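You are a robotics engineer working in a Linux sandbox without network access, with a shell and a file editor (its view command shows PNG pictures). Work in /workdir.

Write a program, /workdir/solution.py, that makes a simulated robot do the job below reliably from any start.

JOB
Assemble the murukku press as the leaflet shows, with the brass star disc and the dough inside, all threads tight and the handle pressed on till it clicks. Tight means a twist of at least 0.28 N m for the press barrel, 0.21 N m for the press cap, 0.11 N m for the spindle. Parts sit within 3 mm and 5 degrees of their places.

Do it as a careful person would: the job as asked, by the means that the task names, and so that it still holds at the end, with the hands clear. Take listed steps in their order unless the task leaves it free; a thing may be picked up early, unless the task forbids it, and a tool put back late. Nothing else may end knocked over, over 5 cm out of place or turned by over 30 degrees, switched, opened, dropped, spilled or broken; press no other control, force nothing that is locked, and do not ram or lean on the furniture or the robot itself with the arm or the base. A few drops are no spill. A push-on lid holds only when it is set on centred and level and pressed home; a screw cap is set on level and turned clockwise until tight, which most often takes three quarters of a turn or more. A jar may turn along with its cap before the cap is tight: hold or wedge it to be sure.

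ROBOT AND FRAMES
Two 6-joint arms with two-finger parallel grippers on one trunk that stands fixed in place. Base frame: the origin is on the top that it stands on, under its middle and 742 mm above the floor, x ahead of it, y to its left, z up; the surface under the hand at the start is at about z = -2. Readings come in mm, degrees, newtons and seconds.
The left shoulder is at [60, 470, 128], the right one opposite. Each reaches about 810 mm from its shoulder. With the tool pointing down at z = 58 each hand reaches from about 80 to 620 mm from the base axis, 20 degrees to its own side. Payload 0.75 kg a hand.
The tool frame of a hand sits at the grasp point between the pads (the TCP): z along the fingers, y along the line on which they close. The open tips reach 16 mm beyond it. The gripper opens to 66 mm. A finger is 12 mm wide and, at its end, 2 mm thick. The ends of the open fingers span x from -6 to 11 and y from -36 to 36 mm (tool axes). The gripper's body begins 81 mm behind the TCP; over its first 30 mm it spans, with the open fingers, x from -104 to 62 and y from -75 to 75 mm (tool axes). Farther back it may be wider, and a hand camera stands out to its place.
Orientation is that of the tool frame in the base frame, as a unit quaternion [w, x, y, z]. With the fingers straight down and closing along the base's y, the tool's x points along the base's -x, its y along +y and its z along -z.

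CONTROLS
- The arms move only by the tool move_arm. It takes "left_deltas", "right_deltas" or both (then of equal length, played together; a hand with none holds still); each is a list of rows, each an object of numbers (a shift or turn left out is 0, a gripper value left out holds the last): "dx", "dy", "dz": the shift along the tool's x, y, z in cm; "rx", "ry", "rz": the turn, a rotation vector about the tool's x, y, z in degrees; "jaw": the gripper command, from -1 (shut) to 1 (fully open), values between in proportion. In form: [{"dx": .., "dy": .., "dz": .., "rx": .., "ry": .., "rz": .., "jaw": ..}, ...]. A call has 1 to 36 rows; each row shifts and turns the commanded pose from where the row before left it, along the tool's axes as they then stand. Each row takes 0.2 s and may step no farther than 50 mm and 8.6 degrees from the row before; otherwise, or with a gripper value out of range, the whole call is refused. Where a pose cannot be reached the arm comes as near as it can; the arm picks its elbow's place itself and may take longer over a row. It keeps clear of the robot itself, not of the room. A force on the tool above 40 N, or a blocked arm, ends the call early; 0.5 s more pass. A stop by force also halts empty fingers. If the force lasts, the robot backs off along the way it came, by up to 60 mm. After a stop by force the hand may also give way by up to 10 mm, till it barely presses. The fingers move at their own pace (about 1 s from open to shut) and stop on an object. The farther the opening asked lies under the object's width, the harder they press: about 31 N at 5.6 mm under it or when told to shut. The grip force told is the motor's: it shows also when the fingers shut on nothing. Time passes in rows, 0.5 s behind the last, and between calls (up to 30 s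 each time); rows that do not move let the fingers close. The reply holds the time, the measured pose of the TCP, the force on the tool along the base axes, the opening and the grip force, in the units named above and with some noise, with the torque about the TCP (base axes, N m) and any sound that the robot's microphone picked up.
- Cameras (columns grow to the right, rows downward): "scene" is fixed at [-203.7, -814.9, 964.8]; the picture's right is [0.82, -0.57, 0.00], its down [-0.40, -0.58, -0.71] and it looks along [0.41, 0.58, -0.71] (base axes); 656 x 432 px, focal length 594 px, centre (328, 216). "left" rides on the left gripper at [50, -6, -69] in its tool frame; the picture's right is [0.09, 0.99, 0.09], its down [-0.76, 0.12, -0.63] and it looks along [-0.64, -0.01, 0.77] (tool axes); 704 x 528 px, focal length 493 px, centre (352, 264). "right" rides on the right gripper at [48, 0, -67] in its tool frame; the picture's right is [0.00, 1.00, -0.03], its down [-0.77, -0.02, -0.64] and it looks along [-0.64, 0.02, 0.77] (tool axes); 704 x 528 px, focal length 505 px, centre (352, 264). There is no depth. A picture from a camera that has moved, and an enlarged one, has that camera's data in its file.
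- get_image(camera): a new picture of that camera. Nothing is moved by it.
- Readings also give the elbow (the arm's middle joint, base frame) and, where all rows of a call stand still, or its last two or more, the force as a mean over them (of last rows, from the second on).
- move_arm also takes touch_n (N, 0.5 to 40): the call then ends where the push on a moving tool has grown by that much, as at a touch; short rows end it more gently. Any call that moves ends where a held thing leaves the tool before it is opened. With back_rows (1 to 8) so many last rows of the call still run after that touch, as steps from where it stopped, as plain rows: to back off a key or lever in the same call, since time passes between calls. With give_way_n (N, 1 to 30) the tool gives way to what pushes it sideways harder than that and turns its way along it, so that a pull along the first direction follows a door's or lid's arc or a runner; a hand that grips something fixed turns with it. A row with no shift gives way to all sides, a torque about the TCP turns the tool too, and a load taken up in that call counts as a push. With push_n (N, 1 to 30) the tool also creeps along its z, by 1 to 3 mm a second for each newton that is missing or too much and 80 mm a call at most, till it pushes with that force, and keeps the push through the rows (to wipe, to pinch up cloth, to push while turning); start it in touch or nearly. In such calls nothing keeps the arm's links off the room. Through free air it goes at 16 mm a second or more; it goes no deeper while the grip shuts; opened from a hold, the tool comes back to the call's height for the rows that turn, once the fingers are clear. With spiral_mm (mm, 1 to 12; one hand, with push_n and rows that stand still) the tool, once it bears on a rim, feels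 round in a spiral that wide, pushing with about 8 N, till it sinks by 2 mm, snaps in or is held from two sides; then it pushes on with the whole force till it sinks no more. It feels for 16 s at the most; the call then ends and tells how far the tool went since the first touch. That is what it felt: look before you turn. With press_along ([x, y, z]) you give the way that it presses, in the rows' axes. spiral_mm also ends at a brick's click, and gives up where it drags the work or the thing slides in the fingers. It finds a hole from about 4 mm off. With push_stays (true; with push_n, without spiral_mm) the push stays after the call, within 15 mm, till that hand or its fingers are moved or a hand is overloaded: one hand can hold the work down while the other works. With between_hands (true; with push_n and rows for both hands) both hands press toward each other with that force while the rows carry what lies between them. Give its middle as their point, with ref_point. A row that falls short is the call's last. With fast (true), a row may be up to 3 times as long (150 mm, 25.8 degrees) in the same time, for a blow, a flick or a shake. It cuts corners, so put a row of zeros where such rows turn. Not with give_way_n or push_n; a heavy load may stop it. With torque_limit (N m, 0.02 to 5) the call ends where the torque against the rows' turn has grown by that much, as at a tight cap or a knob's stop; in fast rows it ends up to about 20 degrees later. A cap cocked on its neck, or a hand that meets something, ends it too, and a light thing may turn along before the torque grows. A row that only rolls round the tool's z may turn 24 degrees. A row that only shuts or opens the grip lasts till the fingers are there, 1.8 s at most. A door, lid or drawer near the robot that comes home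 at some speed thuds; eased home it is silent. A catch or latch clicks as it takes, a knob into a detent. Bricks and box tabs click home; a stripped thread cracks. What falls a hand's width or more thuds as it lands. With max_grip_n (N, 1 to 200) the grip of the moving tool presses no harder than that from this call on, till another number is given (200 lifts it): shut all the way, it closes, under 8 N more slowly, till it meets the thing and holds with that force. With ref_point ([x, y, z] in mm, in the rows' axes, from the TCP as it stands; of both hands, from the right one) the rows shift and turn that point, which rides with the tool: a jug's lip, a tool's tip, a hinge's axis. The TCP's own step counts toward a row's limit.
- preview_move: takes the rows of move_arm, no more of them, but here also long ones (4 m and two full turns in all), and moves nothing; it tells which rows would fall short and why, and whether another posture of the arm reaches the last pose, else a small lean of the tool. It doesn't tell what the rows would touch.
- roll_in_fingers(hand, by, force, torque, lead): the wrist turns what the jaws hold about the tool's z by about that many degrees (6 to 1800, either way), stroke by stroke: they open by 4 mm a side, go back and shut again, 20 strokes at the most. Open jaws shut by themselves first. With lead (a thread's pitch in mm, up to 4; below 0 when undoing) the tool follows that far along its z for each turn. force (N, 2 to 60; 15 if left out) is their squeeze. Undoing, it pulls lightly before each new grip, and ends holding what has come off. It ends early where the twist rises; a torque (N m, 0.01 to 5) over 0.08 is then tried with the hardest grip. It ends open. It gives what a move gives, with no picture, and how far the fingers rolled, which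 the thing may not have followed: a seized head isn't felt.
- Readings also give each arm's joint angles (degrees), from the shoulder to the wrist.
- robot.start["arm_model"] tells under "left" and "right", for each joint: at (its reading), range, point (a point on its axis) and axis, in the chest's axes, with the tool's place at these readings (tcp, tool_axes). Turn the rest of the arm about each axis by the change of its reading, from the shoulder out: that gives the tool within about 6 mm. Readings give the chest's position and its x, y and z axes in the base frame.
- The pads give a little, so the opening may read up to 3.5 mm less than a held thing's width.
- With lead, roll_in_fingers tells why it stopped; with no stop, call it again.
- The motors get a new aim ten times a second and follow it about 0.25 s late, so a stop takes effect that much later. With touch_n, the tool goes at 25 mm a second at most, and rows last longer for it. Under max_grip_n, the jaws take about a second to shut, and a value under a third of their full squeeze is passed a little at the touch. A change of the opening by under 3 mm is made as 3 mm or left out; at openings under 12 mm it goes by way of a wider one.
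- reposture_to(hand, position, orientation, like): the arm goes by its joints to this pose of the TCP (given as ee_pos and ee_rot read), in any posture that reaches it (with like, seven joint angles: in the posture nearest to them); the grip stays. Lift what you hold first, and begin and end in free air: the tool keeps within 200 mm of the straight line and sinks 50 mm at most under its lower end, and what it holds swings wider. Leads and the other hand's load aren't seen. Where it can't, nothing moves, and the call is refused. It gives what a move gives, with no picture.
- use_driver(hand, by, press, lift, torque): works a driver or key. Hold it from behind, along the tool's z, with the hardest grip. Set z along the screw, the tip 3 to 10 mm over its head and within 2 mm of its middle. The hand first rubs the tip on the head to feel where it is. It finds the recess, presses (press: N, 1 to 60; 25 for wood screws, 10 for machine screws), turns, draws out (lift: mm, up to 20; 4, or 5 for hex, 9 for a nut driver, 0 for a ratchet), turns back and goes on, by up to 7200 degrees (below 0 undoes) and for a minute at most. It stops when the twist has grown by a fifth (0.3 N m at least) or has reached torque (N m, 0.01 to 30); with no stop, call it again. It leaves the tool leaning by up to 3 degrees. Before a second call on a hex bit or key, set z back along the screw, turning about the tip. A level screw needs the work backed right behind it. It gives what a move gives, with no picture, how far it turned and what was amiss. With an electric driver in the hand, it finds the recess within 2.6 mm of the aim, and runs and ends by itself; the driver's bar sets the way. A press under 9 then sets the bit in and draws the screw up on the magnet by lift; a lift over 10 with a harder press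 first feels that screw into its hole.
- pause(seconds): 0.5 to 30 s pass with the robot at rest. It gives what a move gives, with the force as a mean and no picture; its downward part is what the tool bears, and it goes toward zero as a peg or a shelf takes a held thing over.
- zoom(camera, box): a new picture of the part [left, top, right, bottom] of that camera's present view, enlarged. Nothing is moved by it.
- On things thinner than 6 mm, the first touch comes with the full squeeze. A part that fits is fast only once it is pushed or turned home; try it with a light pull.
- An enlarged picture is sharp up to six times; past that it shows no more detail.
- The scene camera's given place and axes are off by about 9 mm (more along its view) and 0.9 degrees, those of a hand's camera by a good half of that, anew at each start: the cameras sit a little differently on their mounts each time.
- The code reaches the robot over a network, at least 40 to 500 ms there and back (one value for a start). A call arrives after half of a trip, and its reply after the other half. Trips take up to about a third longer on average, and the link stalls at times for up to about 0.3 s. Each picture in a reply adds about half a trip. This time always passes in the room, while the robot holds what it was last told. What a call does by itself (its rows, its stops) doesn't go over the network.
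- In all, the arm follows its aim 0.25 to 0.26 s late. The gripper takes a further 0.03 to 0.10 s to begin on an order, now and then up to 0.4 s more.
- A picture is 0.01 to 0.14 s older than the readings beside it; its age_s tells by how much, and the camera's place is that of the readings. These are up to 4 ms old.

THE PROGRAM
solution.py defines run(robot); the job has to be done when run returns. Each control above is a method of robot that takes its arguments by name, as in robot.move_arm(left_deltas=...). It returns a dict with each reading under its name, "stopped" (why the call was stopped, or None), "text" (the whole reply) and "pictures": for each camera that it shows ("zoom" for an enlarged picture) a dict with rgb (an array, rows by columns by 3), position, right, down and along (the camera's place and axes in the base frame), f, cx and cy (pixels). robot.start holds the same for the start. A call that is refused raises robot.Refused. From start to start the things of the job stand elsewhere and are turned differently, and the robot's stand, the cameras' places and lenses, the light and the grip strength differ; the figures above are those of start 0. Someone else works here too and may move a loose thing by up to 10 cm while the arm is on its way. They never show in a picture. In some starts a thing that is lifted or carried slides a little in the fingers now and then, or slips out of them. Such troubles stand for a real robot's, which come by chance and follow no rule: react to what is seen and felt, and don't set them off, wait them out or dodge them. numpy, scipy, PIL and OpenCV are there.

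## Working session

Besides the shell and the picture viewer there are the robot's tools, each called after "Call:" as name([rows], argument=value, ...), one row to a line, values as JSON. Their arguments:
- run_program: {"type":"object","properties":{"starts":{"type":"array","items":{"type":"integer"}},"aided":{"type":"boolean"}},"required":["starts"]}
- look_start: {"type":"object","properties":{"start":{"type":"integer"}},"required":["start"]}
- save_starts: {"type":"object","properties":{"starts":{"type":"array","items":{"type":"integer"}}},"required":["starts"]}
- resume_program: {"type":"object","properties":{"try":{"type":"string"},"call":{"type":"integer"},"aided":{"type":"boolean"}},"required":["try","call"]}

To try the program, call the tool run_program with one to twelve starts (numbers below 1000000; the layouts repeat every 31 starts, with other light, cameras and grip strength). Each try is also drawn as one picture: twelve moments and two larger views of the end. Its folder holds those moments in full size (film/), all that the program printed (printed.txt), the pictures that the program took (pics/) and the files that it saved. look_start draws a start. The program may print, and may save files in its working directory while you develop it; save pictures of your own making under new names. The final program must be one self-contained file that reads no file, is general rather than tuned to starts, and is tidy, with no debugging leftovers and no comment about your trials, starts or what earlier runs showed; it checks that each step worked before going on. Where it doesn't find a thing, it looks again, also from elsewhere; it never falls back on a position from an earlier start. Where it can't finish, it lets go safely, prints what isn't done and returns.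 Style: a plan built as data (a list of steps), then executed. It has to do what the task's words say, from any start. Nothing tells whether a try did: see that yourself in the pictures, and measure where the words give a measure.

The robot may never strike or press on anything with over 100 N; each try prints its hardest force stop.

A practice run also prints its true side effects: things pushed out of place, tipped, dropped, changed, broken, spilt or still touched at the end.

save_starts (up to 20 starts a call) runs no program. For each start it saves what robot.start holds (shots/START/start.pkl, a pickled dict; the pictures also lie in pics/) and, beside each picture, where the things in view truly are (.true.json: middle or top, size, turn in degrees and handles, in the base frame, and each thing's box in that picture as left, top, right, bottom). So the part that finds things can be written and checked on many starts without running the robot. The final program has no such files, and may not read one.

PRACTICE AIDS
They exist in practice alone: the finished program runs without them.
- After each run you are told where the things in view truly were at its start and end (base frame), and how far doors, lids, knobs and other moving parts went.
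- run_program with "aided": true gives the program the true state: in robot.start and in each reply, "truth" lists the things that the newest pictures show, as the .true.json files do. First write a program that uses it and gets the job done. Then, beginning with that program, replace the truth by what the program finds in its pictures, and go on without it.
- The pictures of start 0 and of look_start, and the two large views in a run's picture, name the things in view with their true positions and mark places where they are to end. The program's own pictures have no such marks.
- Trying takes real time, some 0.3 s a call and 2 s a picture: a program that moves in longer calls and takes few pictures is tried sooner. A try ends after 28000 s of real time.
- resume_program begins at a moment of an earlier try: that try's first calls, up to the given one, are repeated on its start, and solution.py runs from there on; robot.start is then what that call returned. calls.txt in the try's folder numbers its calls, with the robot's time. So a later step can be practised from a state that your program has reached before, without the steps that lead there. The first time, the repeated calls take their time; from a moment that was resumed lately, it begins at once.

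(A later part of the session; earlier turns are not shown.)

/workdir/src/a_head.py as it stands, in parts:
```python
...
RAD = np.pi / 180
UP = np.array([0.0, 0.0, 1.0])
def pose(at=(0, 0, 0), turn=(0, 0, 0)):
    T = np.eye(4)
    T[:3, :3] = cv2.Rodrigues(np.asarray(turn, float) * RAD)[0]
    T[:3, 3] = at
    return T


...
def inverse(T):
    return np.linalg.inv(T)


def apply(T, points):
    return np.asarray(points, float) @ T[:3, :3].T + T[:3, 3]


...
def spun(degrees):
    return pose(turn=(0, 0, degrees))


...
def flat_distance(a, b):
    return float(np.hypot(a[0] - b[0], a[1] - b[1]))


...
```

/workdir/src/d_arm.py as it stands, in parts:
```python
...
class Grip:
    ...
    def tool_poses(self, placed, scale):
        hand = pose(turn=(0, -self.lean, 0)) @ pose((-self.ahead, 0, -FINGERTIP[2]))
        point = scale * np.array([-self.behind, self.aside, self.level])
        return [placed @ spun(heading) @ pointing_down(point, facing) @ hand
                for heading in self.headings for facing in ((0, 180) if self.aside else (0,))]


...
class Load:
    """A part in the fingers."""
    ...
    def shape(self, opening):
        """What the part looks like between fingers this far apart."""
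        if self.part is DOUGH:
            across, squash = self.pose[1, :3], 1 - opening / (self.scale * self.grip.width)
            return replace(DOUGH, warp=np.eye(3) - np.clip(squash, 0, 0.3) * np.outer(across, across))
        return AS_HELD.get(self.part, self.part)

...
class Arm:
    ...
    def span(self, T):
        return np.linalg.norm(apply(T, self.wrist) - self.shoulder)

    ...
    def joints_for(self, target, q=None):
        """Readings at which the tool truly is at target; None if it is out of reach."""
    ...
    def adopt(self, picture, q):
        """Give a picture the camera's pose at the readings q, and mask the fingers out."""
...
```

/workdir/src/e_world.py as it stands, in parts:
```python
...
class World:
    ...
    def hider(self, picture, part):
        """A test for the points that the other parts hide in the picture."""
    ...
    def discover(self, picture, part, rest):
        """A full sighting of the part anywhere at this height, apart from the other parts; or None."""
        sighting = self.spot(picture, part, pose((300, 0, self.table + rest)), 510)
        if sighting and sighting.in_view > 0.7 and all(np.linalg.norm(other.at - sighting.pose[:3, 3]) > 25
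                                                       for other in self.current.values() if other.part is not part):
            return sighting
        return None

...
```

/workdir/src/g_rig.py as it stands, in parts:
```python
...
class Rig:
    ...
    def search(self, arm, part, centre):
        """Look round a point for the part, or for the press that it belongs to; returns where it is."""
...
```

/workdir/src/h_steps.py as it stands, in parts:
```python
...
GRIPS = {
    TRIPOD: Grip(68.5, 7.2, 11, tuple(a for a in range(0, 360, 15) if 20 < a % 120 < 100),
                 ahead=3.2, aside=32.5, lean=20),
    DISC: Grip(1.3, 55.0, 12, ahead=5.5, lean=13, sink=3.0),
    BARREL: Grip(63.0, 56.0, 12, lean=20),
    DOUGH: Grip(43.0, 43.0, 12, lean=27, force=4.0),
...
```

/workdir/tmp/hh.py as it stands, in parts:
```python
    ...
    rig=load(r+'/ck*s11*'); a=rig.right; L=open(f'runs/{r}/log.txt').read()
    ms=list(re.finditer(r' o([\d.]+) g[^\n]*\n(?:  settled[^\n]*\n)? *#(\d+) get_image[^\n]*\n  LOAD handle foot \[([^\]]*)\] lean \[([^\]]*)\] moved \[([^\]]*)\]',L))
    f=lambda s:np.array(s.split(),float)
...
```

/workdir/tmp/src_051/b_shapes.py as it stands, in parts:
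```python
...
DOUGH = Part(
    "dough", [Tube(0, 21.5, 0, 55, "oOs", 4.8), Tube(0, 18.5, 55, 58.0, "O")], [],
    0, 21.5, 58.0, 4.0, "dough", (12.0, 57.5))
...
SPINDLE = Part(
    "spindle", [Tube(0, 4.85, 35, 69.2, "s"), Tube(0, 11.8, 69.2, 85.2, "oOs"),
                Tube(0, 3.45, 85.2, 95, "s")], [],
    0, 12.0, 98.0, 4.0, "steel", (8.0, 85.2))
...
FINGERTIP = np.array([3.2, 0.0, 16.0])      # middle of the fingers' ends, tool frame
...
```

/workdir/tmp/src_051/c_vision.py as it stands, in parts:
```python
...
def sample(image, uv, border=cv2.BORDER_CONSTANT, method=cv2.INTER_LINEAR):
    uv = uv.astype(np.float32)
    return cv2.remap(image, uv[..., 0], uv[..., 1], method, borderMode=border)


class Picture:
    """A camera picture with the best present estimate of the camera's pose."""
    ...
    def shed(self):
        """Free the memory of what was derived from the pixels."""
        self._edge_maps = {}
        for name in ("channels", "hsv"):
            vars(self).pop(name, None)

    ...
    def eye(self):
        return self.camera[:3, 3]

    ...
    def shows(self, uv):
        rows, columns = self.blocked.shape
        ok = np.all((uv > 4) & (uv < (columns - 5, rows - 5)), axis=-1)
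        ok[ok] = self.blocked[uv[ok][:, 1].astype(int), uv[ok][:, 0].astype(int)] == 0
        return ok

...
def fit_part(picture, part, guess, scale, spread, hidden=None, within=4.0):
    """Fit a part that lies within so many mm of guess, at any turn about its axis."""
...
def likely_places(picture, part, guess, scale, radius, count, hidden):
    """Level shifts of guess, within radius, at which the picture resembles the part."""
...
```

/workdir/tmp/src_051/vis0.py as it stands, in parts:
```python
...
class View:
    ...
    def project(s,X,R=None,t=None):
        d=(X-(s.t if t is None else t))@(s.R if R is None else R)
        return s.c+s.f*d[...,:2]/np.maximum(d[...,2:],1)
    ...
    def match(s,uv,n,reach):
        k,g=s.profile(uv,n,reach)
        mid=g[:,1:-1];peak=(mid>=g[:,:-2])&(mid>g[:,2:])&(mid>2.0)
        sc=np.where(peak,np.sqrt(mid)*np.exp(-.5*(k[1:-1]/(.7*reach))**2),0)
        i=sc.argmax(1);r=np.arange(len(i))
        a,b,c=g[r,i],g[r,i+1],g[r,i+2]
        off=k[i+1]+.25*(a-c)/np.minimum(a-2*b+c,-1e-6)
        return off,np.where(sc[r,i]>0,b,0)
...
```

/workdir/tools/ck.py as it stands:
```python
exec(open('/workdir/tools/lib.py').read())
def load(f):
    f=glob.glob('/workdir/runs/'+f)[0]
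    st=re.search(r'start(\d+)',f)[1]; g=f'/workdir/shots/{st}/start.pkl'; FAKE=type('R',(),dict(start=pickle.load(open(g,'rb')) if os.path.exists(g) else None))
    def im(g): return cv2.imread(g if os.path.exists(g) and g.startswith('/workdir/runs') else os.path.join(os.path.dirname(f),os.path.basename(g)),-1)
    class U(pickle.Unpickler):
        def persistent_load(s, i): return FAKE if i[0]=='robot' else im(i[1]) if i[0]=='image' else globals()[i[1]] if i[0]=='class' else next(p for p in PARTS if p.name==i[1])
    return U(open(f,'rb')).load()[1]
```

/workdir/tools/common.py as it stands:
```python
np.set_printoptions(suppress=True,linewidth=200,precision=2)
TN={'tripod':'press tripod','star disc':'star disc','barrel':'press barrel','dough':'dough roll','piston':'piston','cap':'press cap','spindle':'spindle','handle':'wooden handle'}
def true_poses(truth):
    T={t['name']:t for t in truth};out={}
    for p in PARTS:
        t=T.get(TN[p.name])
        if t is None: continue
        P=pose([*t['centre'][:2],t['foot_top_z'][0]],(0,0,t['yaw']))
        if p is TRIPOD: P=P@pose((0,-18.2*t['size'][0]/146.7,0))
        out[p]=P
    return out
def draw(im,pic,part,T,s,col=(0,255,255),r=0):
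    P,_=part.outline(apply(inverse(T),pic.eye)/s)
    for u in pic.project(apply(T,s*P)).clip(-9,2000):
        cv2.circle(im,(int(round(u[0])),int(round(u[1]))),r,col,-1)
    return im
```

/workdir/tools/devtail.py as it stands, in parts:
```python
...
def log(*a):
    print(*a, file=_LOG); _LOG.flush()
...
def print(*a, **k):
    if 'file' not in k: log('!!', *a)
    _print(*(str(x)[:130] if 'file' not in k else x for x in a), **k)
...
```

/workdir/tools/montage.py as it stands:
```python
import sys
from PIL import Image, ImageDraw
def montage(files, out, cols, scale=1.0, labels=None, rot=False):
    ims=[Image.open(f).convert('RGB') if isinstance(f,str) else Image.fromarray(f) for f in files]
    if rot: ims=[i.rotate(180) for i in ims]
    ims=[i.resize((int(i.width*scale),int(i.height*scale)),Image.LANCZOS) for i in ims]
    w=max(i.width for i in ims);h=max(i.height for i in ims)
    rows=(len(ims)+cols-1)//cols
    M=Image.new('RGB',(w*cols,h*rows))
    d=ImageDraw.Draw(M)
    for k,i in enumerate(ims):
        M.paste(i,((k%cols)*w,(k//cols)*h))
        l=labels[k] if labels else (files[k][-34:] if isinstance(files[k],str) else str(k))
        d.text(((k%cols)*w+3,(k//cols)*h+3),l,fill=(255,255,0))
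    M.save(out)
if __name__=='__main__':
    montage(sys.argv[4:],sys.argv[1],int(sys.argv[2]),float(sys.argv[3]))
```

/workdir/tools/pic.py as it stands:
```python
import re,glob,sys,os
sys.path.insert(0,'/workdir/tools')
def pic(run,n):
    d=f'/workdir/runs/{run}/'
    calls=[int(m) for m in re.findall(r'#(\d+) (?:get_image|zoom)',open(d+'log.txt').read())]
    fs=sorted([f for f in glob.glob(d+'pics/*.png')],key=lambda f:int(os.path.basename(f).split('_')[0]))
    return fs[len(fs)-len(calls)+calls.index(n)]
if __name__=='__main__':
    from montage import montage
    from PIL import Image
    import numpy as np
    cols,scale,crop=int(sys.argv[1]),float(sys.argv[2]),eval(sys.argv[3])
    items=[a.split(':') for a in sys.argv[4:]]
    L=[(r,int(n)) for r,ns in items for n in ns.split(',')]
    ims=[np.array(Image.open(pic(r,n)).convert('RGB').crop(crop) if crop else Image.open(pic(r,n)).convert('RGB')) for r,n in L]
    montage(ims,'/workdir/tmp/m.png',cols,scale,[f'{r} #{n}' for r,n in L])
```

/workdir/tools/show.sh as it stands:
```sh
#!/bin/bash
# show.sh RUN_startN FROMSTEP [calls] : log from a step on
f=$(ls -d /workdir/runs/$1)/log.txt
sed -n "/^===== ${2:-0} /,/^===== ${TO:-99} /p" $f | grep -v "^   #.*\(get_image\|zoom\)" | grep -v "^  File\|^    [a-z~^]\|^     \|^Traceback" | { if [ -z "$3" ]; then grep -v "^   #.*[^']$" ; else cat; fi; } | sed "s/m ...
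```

View /workdir/tmp/m.png

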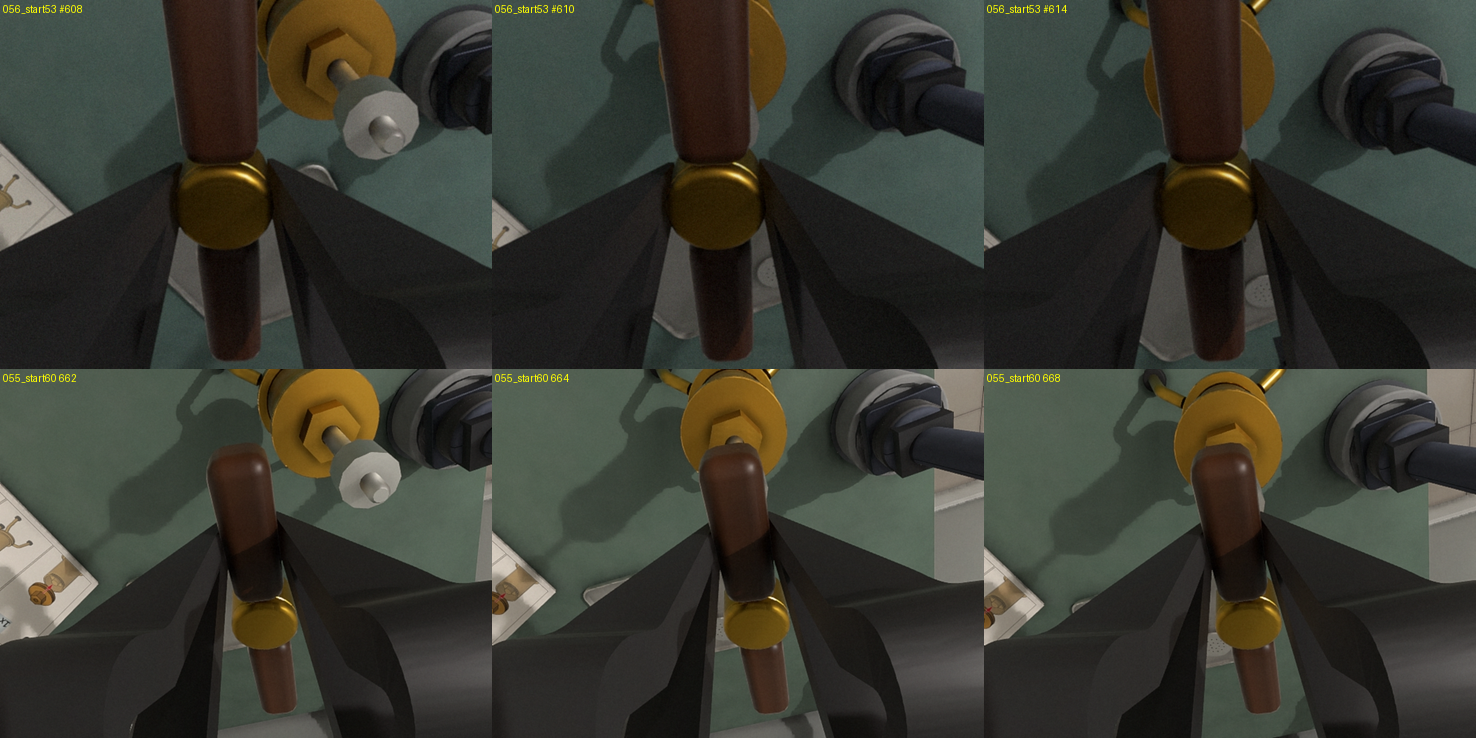

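```bash
cd /workdir && cat > tools/loads.py <<'EOF'
import re,glob,sys,numpy as np
from collections import defaultdict
D=defaultdict(list)
for f in sorted(g for p in sys.argv[1:] for g in glob.glob(f'/workdir/runs/{p}*/log.txt')):
    n=0
    for l in open(f):
        m=re.match(r'   #(\d+)',l)
        if m: n=m[1]
        m=re.search(r'LOAD (.*?) foot .*moved \[(.*?)\] q (\S+) (\S+)',l)
        if m: D[m[1]].append((float(m[4]),np.linalg.norm([float(x) for x in m[2].split()]),f.split('/')[-2][1:].replace('start','')+':'+n))
for k,v in D.items():
    q=np.array([x[0] for x in v])
    print(k,len(v),'med %.2f'%np.median(q),'low',[(a,c) for a,b,c in sorted(v)[:7]])
    print('    big moves',[(a,round(b),c) for a,b,c in v if b>3])
EOF
python tools/loads.py 049 05 | sed "s/[',]//g"
```

```text
star disc 172 med 0.98 low [(0.73 50_38:99) (0.77 49_29:100) (0.79 50_37:111) (0.8 50_33:83) (0.84 50_38:110) (0.84 49_4:89) (0.85 51_43:92)]
    big moves [(0.99 4 51_42:82)]
barrel 296 med 1.00 low [(0.93 51_39:144) (0.93 56_57:194) (0.93 51_39:132) (0.93 56_57:186) (0.94 51_39:127) (0.95 51_39:140) (0.95 56_57:113)]
    big moves [(0.98 5 49_13:108) (1.0 6 51_42:119) (1.0 6 51_47:105) (0.95 4 56_57:184)]
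dough 131 med 0.92 low [(0.46 56_57:324) (0.46 56_57:327) (0.53 56_57:318) (0.76 56_57:314) (0.79 56_57:312) (0.83 51_39:254) (0.84 50_38:266)]
    big moves [(0.94 3 49_13:257) (0.93 8 50_35:254) (0.9 5 51_50:216) (0.76 13 56_57:314)]
piston 121 med 0.96 low [(0.82 56_53:328) (0.86 51_47:267) (0.88 50_33:258) (0.88 49_30:262) (0.89 50_35:317) (0.89 49_4:263) (0.89 51_45:320)]
    big moves [(0.88 4 49_30:262) (0.97 5 50_38:287) (0.95 5 51_44:257) (0.92 3 51_45:314)]
cap 171 med 0.97 low [(0.82 51_49:304) (0.86 50_13:289) (0.87 51_40:366) (0.88 50_35:334) (0.88 51_47:284) (0.89 49_30:286) (0.89 50_33:278)]
    big moves [(0.98 3 49_0:286) (0.96 4 49_29:349) (0.86 6 50_13:289) (0.91 3 51_39:296) (0.94 5 56_61:337)]
spindle 132 med 0.87 low [(0.78 49_0:404) (0.78 50_33:391) (0.8 50_35:448) (0.8 51_48:420) (0.8 50_34:469) (0.8 50_33:383) (0.8 56_53:469)]
    big moves [(0.83 3 50_33:386) (0.83 4 50_36:382) (0.83 4 50_36:389) (0.89 3 50_36:392) (0.82 3 50_36:402) (0.86 5 56_52:425)]
handle 113 med 1.00 low [(0.92 51_47:577) (0.93 51_40:613) (0.95 50_34:573) (0.95 50_34:568) (0.96 50_35:575) (0.96 51_50:536) (0.96 51_45:643)]
    big moves []
```

```bash
cd /workdir && cat tools/lib.py; cat > tools/openings.py <<'EOF'
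import re,glob,sys,numpy as np
from collections import defaultdict
W={'star disc':55,'barrel':56,'dough':43,'piston':17.8,'cap':27.9,'spindle':23.6,'handle':21.4}
D=defaultdict(list)
for f in sorted(glob.glob('/workdir/runs/0[45]*/log.txt')):
    o=s=None
    for l in open(f):
        m=re.search(r' o([\d.]+) g',l)
        if m: o=float(m[1])
        m=re.search(r' s (\d\.\d+) table',l)
        if m: s=float(m[1])
        m=re.search(r'LOAD (.*?) foot',l)
        if m and s: D[m[1]].append(o-s*W[m[1]])
for k,v in D.items(): print(k,np.percentile(v,[0,2,50,98,100]).round(1))
EOF
python tools/openings.py; grep -B1 "LOAD dough" runs/056_start57/log.txt | head -3 | cut -c1-200; grep "#31[0-3] " runs/056_start57/log.txt | cut -c1-200
```

```text
import os
os.environ['OMP_NUM_THREADS']='1';os.environ['OPENBLAS_NUM_THREADS']='1'
import sys,glob,pickle,time,json
sys.path.insert(0,'/workdir/tools')
from montage import montage
for _f in sorted(glob.glob('/workdir/src/[a-j]_*.py')): exec(compile(open(_f).read(),_f,'exec'))
exec(open('/workdir/tools/common.py').read())
star disc [-1.8 -1.8 -1.4 -1.  -1. ]
barrel [-1.5 -1.3 -0.7 -0.1 -0.1]
dough [-6.7 -6.7 -5.4 -3.6 -3.5]
piston [-1.1 -1.1 -0.9 -0.6 -0.6]
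cap [-1.  -0.9 -0.7 -0.5 -0.5]
spindle [-0.8 -0.8 -0.6 -0.4 -0.4]
handle [-0.7 -0.7 -0.4 -0.1 -0.1]
   #312 get_image {'camera': 'left'} 
  LOAD dough foot [18.96 -0.83 52.73] lean [-24.59   0.82] moved [-0.51  0.79  1.36] q 0.71 0.79 85 vs truth (array([-6.06,  0.78,  0.13]), 1)
--
   #310 t657 move_a {'left_deltas': 5} p[306.7, 307.2, 80.7] F[1.1, -1.9, -12.2] M[-0.15, -0.24, -0.01] o34.7 g4.1  
   #311 t665 move_a {'left_deltas': 33} p[225.6, -65.5, 209.3] F[-6.3, 21.3, -8.9] M[-0.31, -0.2, 0.08] o34.3 g3.6  
   #312 get_image {'camera': 'left'} 
   #313 t670 move_a {'left_deltas': 7} p[174.2, -76.6, 207.9] F[1.9, -0.5, -5.6] M[-0.35, 0.04, 0.01] o35.0 g5.5  
```

```bash
cd /workdir && cat > tmp/t1.py <<'EOF'
exec(open('/workdir/tools/ck.py').read())
from pic import pic
rig=load('056_start57/ck_*_s4*'); arm=rig.left; s=rig.world.scale
def picture(run,n):
    f=pic(run,n); d=json.load(open(f[:-4]+'.json')); 
    if n==312: print(d)
    p=copy(arm.first_picture); p.rgb=cv2.imread(f)[...,::-1].copy(); p.shed(); vars(p).pop('noise',None); return p
grip=GRIPS[DOUGH]; L0=inverse(grip.tool_poses(np.eye(4),s)[0]); ims=[]
for n,o in ((312,34.3),(314,35),(318,35),(324,35)):
    arm.opening=o; p=arm.adopt(picture('056_start57',n),arm.q); p.camera=arm.camera_mount
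    load=Load(DOUGH,grip,s,L0,L0); shape=load.shape(o); R=[]
    for swing,cant,ahead,down in product((0,7,-7,14,-14,21,-21),(0,8,-8),(0,5,-5),(0,5,-5,10)):
        slide=pose(FINGERTIP+(ahead,0,down),(cant,swing,0))@pose(-FINGERTIP)
        fit=fit_part(p,shape,slide@L0,s,(2,0.6,2,2,2,5)); R.append((fit.quality if fit else 0,(swing,cant,ahead,down),fit))
    R.sort(key=lambda r:-r[0])
    for q,h,fit in R[:3]: print(n,'%.2f'%q,h,fit.pose[:3,3],fit.pose[:2,2]/RAD)
    ims.append(draw(p.rgb.copy(),p,shape,R[0][2].pose,s,r=1)[80:400,220:520])
montage(ims,'/workdir/tmp/m.png',4,1.2,['']*4)
EOF
python tmp/t1.py
```

```text
{'position': [206.8, 13.0, 243.7], 'right': [0.9862, 0.1643, -0.0186], 'down': [0.1019, -0.5151, 0.8511], 'along': [0.1302, -0.8413, -0.5247], 'f': 431.6, 'cx': 352.0, 'cy': 264.0, 'age_s': 0.032}
312 0.83 (0, 0, 0, 5) [19.26 -0.28 52.44] [-25.03   0.2 ]
312 0.82 (0, 0, 0, 0) [19.67 -0.41 52.02] [-25.17   0.35]
312 0.81 (-7, 0, 0, 0) [19.   -0.23 52.59] [-24.75   0.16]
314 0.91 (-7, -8, 0, 0) [18.55  6.26 53.29] [-25.02  -8.4 ]
314 0.91 (0, -8, -5, 5) [18.57  6.24 53.39] [-25.22  -8.44]
314 0.90 (0, -8, -5, 10) [18.52  6.24 53.51] [-25.25  -8.43]
318 0.90 (-7, -8, 0, 0) [18.64  6.23 53.34] [-25.17  -8.38]
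318 0.90 (-7, -8, 0, -5) [18.69  6.19 53.21] [-25.13  -8.38]
318 0.89 (0, -8, 0, 5) [18.7   6.17 53.42] [-25.33  -8.4 ]
324 0.91 (-7, -8, 0, 0) [18.73  6.22 53.29] [-25.25  -8.28]
324 0.87 (0, -8, -5, 5) [18.75  6.17 53.45] [-25.46  -8.36]
324 0.87 (0, -8, 0, 5) [18.81  6.16 53.38] [-25.47  -8.37]
```

View /workdir/tmp/m.png

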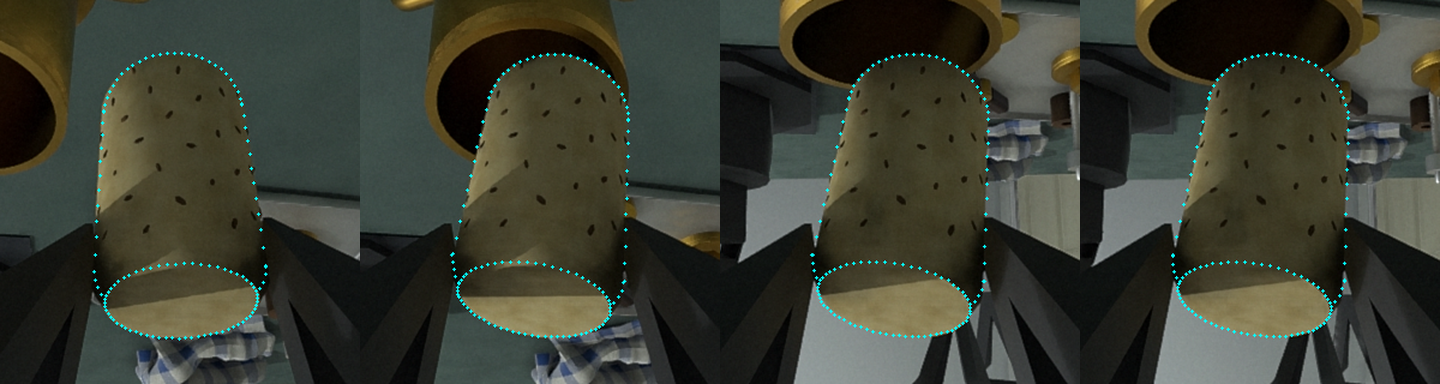

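```bash
cd /workdir && cat > tmp/t2.py <<'EOF'
exec(open('/workdir/tools/ck.py').read())
rig=load('056_start57/ck_*_s4*'); arm=rig.right; s=1.0; arm.errors*=0
print(arm.limits.T, arm.shoulder, arm.wrist)
g=GRIPS[SPINDLE]
print('put down: distance x lean -> q4 (wrist pitch), shoulder')
for lean in (27,40,50,60):
    row=[]
    for d in (200,250,300,350,400,450,500):
        T=replace(g,lean=lean).tool_poses(pose(arm.shoulder*(1,1,0)+(d,0,0)),1)[0]; q=arm.joints_for(T)
        row.append('%d:%s'%(d,'-' if q is None else '%d/%d'%(q[4],q[1])))
    print(lean,row)
print('put down sideways, d=350, lean 50: heading -> q3,q4,q5')
for h in range(0,181,30):
    T=replace(g,lean=50,headings=(h,)).tool_poses(pose(arm.shoulder*(1,1,0)+(350,0,0)),1)[0]; q=arm.joints_for(T); print(h,None if q is None else q[3:].round(),end='; ')
print('\npick: top end heading')
for lean in (50,-50):
  for d in (250,350,450):
    row=[]
    for h in range(0,181,30):
        P=pose(arm.shoulder*(1,1,0)+(d,0,5))@spun(h)@pose(turn=(0,84,0))@pose((0,0,-71))
        T=min(replace(g,lean=lean).tool_poses(P,1),key=lambda T:T[2,2]); q=arm.joints_for(T)
        row.append('%d:%s'%(h,'-' if q is None else '%d/%d/%d s%d'%(*q[3:],arm.span(T))))
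    print(lean,d,' | '.join(row))
EOF
python tmp/t2.py
```

```text
[[-175. -104.    2. -175. -105. -175.]
 [ 175.   70.  178.  175.  126.  175.]] [  60.  -470.   128.1] [  -0.06    0.04 -199.71]
put down: distance x lean -> q4 (wrist pitch), shoulder
27 ['200:40/-45', '250:32/-31', '300:29/-20', '350:28/-10', '400:29/-1', '450:31/7', '500:35/15']
40 ['200:29/-57', '250:17/-38', '300:11/-24', '350:9/-13', '400:9/-4', '450:11/3', '500:14/11']
50 ['200:21/-65', '250:2/-41', '300:-5/-25', '350:-8/-14', '400:-7/-4', '450:-5/3', '500:-2/10']
60 ['200:-', '250:-17/-38', '300:-26/-21', '350:-28/-10', '400:-26/-2', '450:-23/5', '500:-19/12']
put down sideways, d=350, lean 50: heading -> q3,q4,q5
0 [ 0. -8. -0.]; 30 [  83.   37. -120.]; 60 [  60.   62. -126.]; 90 [  44.   82. -134.]; 120 [  31.  100. -144.]; 150 [  17.  113. -160.]; 180 None; 
pick: top end heading
50 250 0:0/80/0 s375 | 30:-11/77/-14 s364 | 60:-23/70/-28 s332 | 90:-35/59/-39 s283 | 120:-50/46/-51 s223 | 150:-68/28/-66 s166 | 180:-
50 350 0:0/91/0 s474 | 30:-12/88/-18 s462 | 60:-24/78/-35 s427 | 90:-36/63/-49 s374 | 120:-50/45/-62 s312 | 150:-66/25/-77 s258 | 180:-
50 450 0:0/110/0 s573 | 30:-13/104/-23 s560 | 60:-24/89/-42 s524 | 90:-34/70/-59 s469 | 120:-45/49/-74 s407 | 150:-53/26/-95 s354 | 180:-
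-50 250 0:- | 30:-11/77/165 s363 | 60:-23/70/151 s331 | 90:-35/59/139 s283 | 120:-50/46/128 s223 | 150:-68/28/112 s167 | 180:-1/0/1 s141
-50 350 0:- | 30:-12/88/161 s461 | 60:-24/78/144 s426 | 90:-36/63/130 s374 | 120:-49/45/117 s313 | 150:-66/24/102 s259 | 180:0/1/0 s236
-50 450 0:- | 30:-13/104/156 s560 | 60:-24/89/136 s523 | 90:-34/70/120 s469 | 120:-45/49/105 s407 | 150:-52/26/84 s355 | 180:0/8/0 s334
```

```bash
cd /workdir && W=120 TO=10 tools/show.sh 056_start53 9 | grep -v "^ seen |\|settled\|LOAD\|DRIFT" | tr '\n' ';' | cut -c1-900; echo; cat > tmp/t3.py <<'EOF'
exec(open('/workdir/tools/ck.py').read())
ims=[]
for f in sorted(glob.glob('/workdir/runs/056_start53/ck_*miss*'))[:4]:
    rig=load(f[14:]); w=rig.world; p,part=rig.missed
    if part is not SPINDLE: continue
    T=w.current[part].pose
    for within in (4,1):
        fit=fit_part(p,part,T,w.scale,(10,10,10,2,2,10),w.hider(p,part),within)
        print(f[-17:],within,len(w.current[part].sightings),'noise %.2f'%p.noise,fit and ('%.2f %.2f'%(fit.quality,fit.in_view),(fit.pose-T)[:3,3]))
    c=p.project(apply(T,70*UP)).astype(int).clip(110,None)
    im=draw(p.rgb.copy(),p,part,T,w.scale); ims.append(im[c[1]-110:c[1]+110,c[0]-110:c[0]+110])
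montage(ims,'/workdir/tmp/m.png',4,1.7,['']*len(ims))
EOF
python tmp/t3.py
```

```text
===== 9 set the spindle into the cap; MISSED spindle 444; seen handle:0.89/0.6 | cost 169.6 s 1.058 table -1.4 new [] 1.6s; MISSED spindle 447; seen handle:0.89/0.7 | cost 172.8 s 1.058 table -1.3 new [] 1.2s; MISSED spindle 449; seen handle:0.86/1.0 | cost 184.7 s 1.058 table -1.3 new [] 1.1s; MISSED spindle 451; MISSED spindle 453; seen handle:0.91/0.9 | cost 204.5 s 1.058 table -1.3 new [] 1.1s; MISSED spindle 455;!! set the spindle into the cap: the spindle is not to be seen; seen spindle:0.77/1.0 | cost 204.9 s 1.058 table -1.3 new ['spindle'] 1.6s; seen cap:0.88/1.0 | cost 206.5 s 1.058 table -1.3 new [] .6s; DIP 11.0 [0.17 -.61 -5.91]; TURNIN 310 [-.09 .81 -5.34]; seen cap:0.81/0.6 spindle:0.82/1.0 | cost 208.7 s 1.058 table -1.3 new [] 1.7s; seen cap:0.79/0.7 spindle:0.82/1.0 | cost 211.2 s 1.058 table -1.3 new [] 1.9s; INSPECT spindle proud .70 tilt .2 [142.73 -88.52 179.79] mov
Traceback (most recent call last):
  File "/workdir/tmp/t3.py", line 12, in <module>
    montage(ims,'/workdir/tmp/m.png',4,1.7,['']*len(ims))
    ~~~~~~~^^^^^^^^^^^^^^^^^^^^^^^^^^^^^^^^^^^^^^^^^^^^^^
  File "/workdir/tools/montage.py", line 7, in montage
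    w=max(i.width for i in ims);h=max(i.height for i in ims)
ValueError: max() iterable argument is empty
```

View /workdir/tmp/m.png

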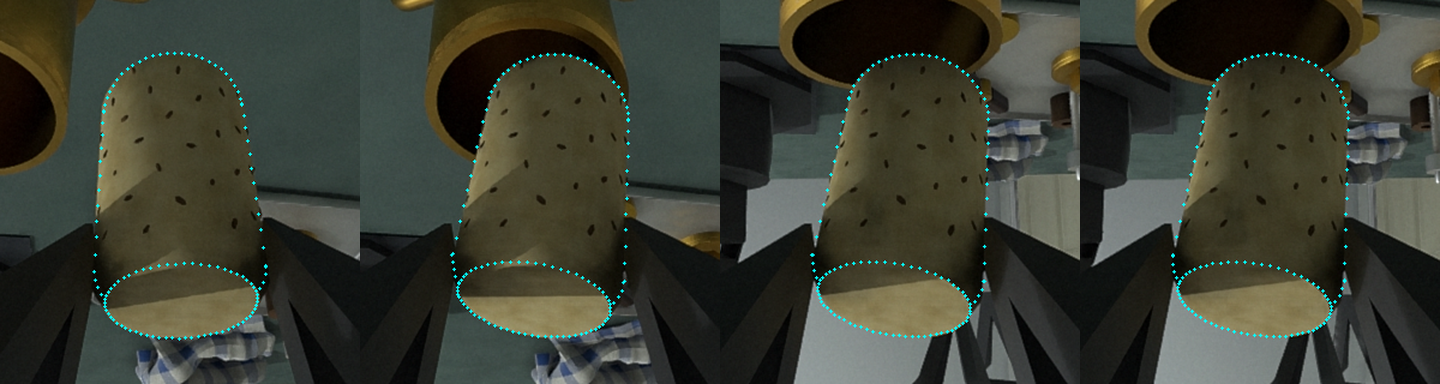

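```bash
cd /workdir && grep MISSED runs/056_start53/log.txt | head -5 | tr '\n' ' '; cat >> tools/ck.py <<'EOF'
from pic import pic
def replay(rig,run,n=None,f=None):
    f=f or pic(run,n); arm=rig.left if 'left' in f else rig.right
    def P(f): return Picture(dict(json.load(open(f[:-4]+'.json')),rgb=cv2.imread(f)[...,::-1]))
    p=P(f); told=p.camera@inverse(inverse(arm.home_pose)@P(f'/workdir/runs/{run}/pics/000_{arm.side}.png').camera)
    e=arm.errors; arm.errors=e*0; q=arm.joints_for(told); arm.errors=e
    if n:
        for l in open(f'/workdir/runs/{run}/log.txt'):
            m=re.match(r"   #(\d+) .*'%s_deltas.* o([\d.]+) g"%arm.side,l)
            if m and int(m[1])<n: arm.opening=float(m[2])
    arm.q=q; return arm.adopt(p,q)
def crop(im,c,h):
    c=np.clip(np.asarray(c).astype(int),h,np.array(im.shape[1::-1])-h); return im[c[1]-h:c[1]+h,c[0]-h:c[0]+h]
EOF
cat > tmp/t3.py <<'EOF'
exec(open('/workdir/tools/ck.py').read())
ims=[]; run='056_start53'; rig=load(run+'/ck_*s8*'); w=rig.world; part=SPINDLE
for n in (444,447,449,451):
    p=replay(rig,run,n); T=w.current[part].pose
    for within in (4,1):
        fit=fit_part(p,part,T,w.scale,(10,10,10,2,2,10),w.hider(p,part),within)
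        print(n,within,len(w.current[part].sightings),'noise %.2f'%p.noise,fit and ('%.2f %.2f'%(fit.quality,fit.in_view),(fit.pose-T)[:3,3]))
    im=p.rgb.copy()
    if fit:
        for u,k in zip(p.project(apply(fit.pose,w.scale*fit.points)),fit.weights): cv2.circle(im,tuple(int(round(x)) for x in u),0,(0,255,255) if k>0.2*fit.weights.max() else (255,0,0),-1)
    ims.append(crop(im,p.project(apply(T,70*UP)),90))
montage(ims,'/workdir/tmp/m.png',4,2,['']*len(ims))
EOF
python tmp/t3.py
```

```text
  MISSED tripod 128   MISSED tripod 156   MISSED tripod 159   MISSED tripod 161   MISSED tripod 163 444 4 1 noise 0.86 ('0.66 1.00', array([-1.79, -1.75,  2.47]))
444 1 1 noise 0.86 ('0.67 1.00', array([-1.89, -1.44,  2.64]))
447 4 1 noise 0.90 ('0.68 1.00', array([-1.94, -1.  ,  1.62]))
447 1 1 noise 0.90 ('0.67 1.00', array([-1.93, -0.94,  1.63]))
449 4 1 noise 0.88 None
449 1 1 noise 0.88 None
451 4 1 noise 0.86 ('0.77 0.33', array([ 0.31, -0.76,  0.18]))
451 1 1 noise 0.86 ('0.81 0.33', array([ 0.52, -0.79,  0.06]))
```

View /workdir/tmp/m.png

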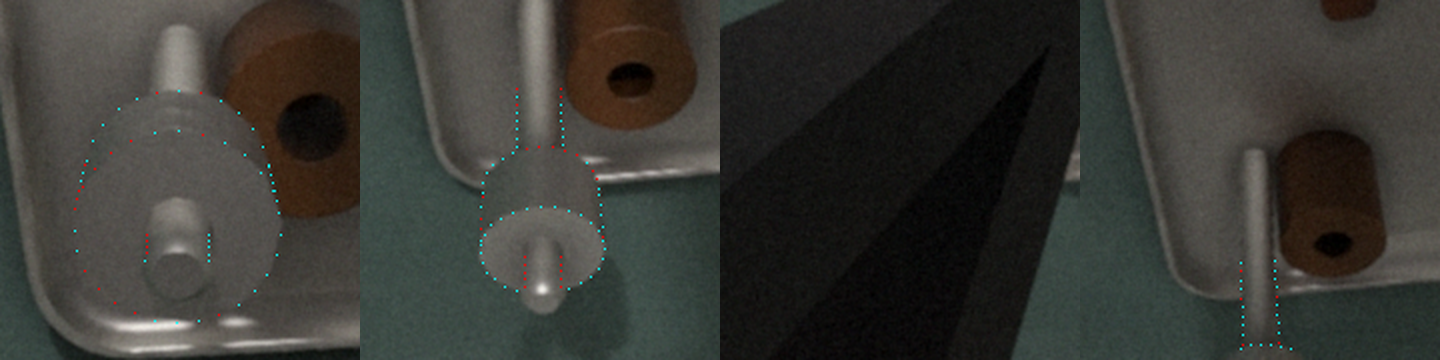

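```bash
cd /workdir && cat > tmp/t4.py <<'EOF'
exec(open('/workdir/tools/ck.py').read())
from multiprocessing import Pool
GOOD_FIT=0.3
def job(run):
    rig=load(run+'/ck_*_s0*'); w=rig.world; T=w.current.pop(SPINDLE).pose; tr,fa=[],[]
    ns=[int(m) for m in re.findall(r'#(\d+) get_image',open(f'/workdir/runs/{run}/log.txt').read())][:22]
    for n in ns:
        p=replay(rig,run,n); s=w.discover(p,SPINDLE,4.0)
        if s: (tr if flat_distance(s.pose[:3,3],T[:3,3])<8 else fa).append((round(s.quality*100),n))
    return run,sorted(tr)[::-1][:5],sorted(fa)[::-1][:3]
runs=[os.path.basename(d) for d in sorted(glob.glob('/workdir/runs/05[016]_*'))]
with Pool(2) as P:
    for r,t,f in P.imap(job,runs): print(r[4:],[a for a,b in t],f)
EOF
time python tmp/t4.py
```

```text
start13 [86, 81, 78, 74, 72] [(45, 40), (41, 3), (39, 19)]
start2 [92, 88, 85] [(45, 19), (44, 28), (40, 44)]
start20 [91, 84, 76, 70, 68] [(40, 17), (38, 23), (35, 19)]
start26 [87, 85, 81, 80, 76] [(43, 21), (42, 13), (41, 32)]
start30 [88, 85, 85, 83, 79] [(46, 44), (45, 15), (45, 9)]
start33 [87, 82, 82, 80, 71] [(46, 15), (43, 40), (42, 21)]
start34 [85, 80, 76, 70, 69] [(42, 21), (41, 19), (39, 42)]
start35 [80, 78, 72, 71] [(47, 21), (36, 3), (35, 40)]
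start36 [91, 84, 82, 81] [(51, 17), (47, 3), (41, 21)]
start37 [85, 85, 76, 74, 67] [(46, 11), (44, 13), (41, 44)]
start38 [89, 86, 83, 81, 81] [(47, 11), (42, 44), (41, 21)]
start4 [86, 82, 82, 79, 78] [(36, 23), (34, 44), (34, 3)]
start39 [87, 85, 84, 84, 82] [(42, 42), (41, 19), (40, 44)]
start40 [79, 78, 70, 65] [(45, 11), (44, 44), (41, 7)]
start41 [83, 82, 82, 80, 74] [(43, 36), (39, 40), (39, 11)]
start42 [86, 82, 82, 81, 77] [(50, 5), (45, 42), (43, 17)]
start43 [96, 88, 87, 86, 85] [(39, 21), (38, 40), (37, 9)]
start44 [86, 85, 83, 83, 82] [(44, 42), (43, 5), (40, 44)]
start45 [84, 82, 79, 78, 77] [(49, 44), (39, 11), (38, 19)]
start46 [89, 86, 85, 80] [(43, 13), (39, 26), (39, 3)]
start47 [88, 78, 75, 68, 66] [(42, 44), (37, 13), (36, 42)]
start48 [86, 85, 83, 82, 82] [(47, 36), (46, 44), (39, 13)]
start49 [88, 86] [(74, 46), (43, 26), (39, 30)]
start50 [83, 77, 72, 72, 69] [(50, 42), (41, 3), (39, 11)]
start52 [88, 86, 85, 81] [(51, 15), (48, 9), (45, 28)]
start53 [] [(44, 44), (37, 13), (37, 3)]
start57 [87, 85, 79, 76, 62] [(58, 42), (56, 11), (55, 26)]
start60 [85, 84, 84, 74] [(85, 46), (48, 7), (43, 5)]
start61 [86, 79, 79, 73, 73] [(45, 44), (43, 13), (39, 15)]
real	3m7.245s
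user	6m0.718s
sys	0m4.701s
```

```bash
cd /workdir && cat > tmp/t5.py <<'EOF'
exec(open('/workdir/tools/ck.py').read())
GOOD_FIT=0.3; ims=[]
for run,only in (('056_start53',None),('051_start49',[46]),('056_start60',[46]),('056_start57',[42])):
    rig=load(run+'/ck_*_s0*'); w=rig.world; T=w.current.pop(SPINDLE).pose
    ns=[int(m) for m in re.findall(r'#(\d+) get_image',open(f'/workdir/runs/{run}/log.txt').read())][11:22]
    for n in only or ns:
        p=replay(rig,run,n); uv=p.project(apply(T,75*UP))
        if not p.shows(uv[None])[0] and not only: continue
        s=w.discover(p,SPINDLE,4.0); fit=fit_part(p,SPINDLE,T,w.scale,(10,10,10,2,2,10))
        L=likely_places(p,SPINDLE,pose((300,0,w.table+4)),w.scale,510,30,w.hider(p,SPINDLE))
        print(run,n,'true fit',fit and '%.2f %.2f'%(fit.quality,fit.in_view),'rank',[i for i,P in enumerate(L) if flat_distance(P[:3,3],T[:3,3])<6],len(L),'found',s and (s.pose-T)[:3,3], 'hsv',sample(p.hsv,p.project(apply(T,np.array([[[8,0,85.]]])))))
        im=p.rgb.copy()
        if s: draw(im,p,SPINDLE,s.pose,w.scale)
        ims.append(crop(im,uv,100))
montage(ims,'/workdir/tmp/m.png',7,1.1,['']*len(ims))
EOF
python tmp/t5.py
```

```text
056_start53 46 true fit 0.94 0.65 rank [0] 29 found None hsv [[[43.59  0.1   0.43]]]
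051_start49 46 true fit 0.74 1.00 rank [0] 30 found [-3.21 11.49  7.76] hsv [[[71.45  0.17  0.25]]]
056_start60 46 true fit 0.82 1.00 rank [0] 30 found [-3.13  7.61  5.73] hsv [[[42.56  0.12  0.45]]]
056_start57 42 true fit None rank [] 30 found [-188.44  323.34  -17.82] hsv [[[0. 0. 0.]]]
```

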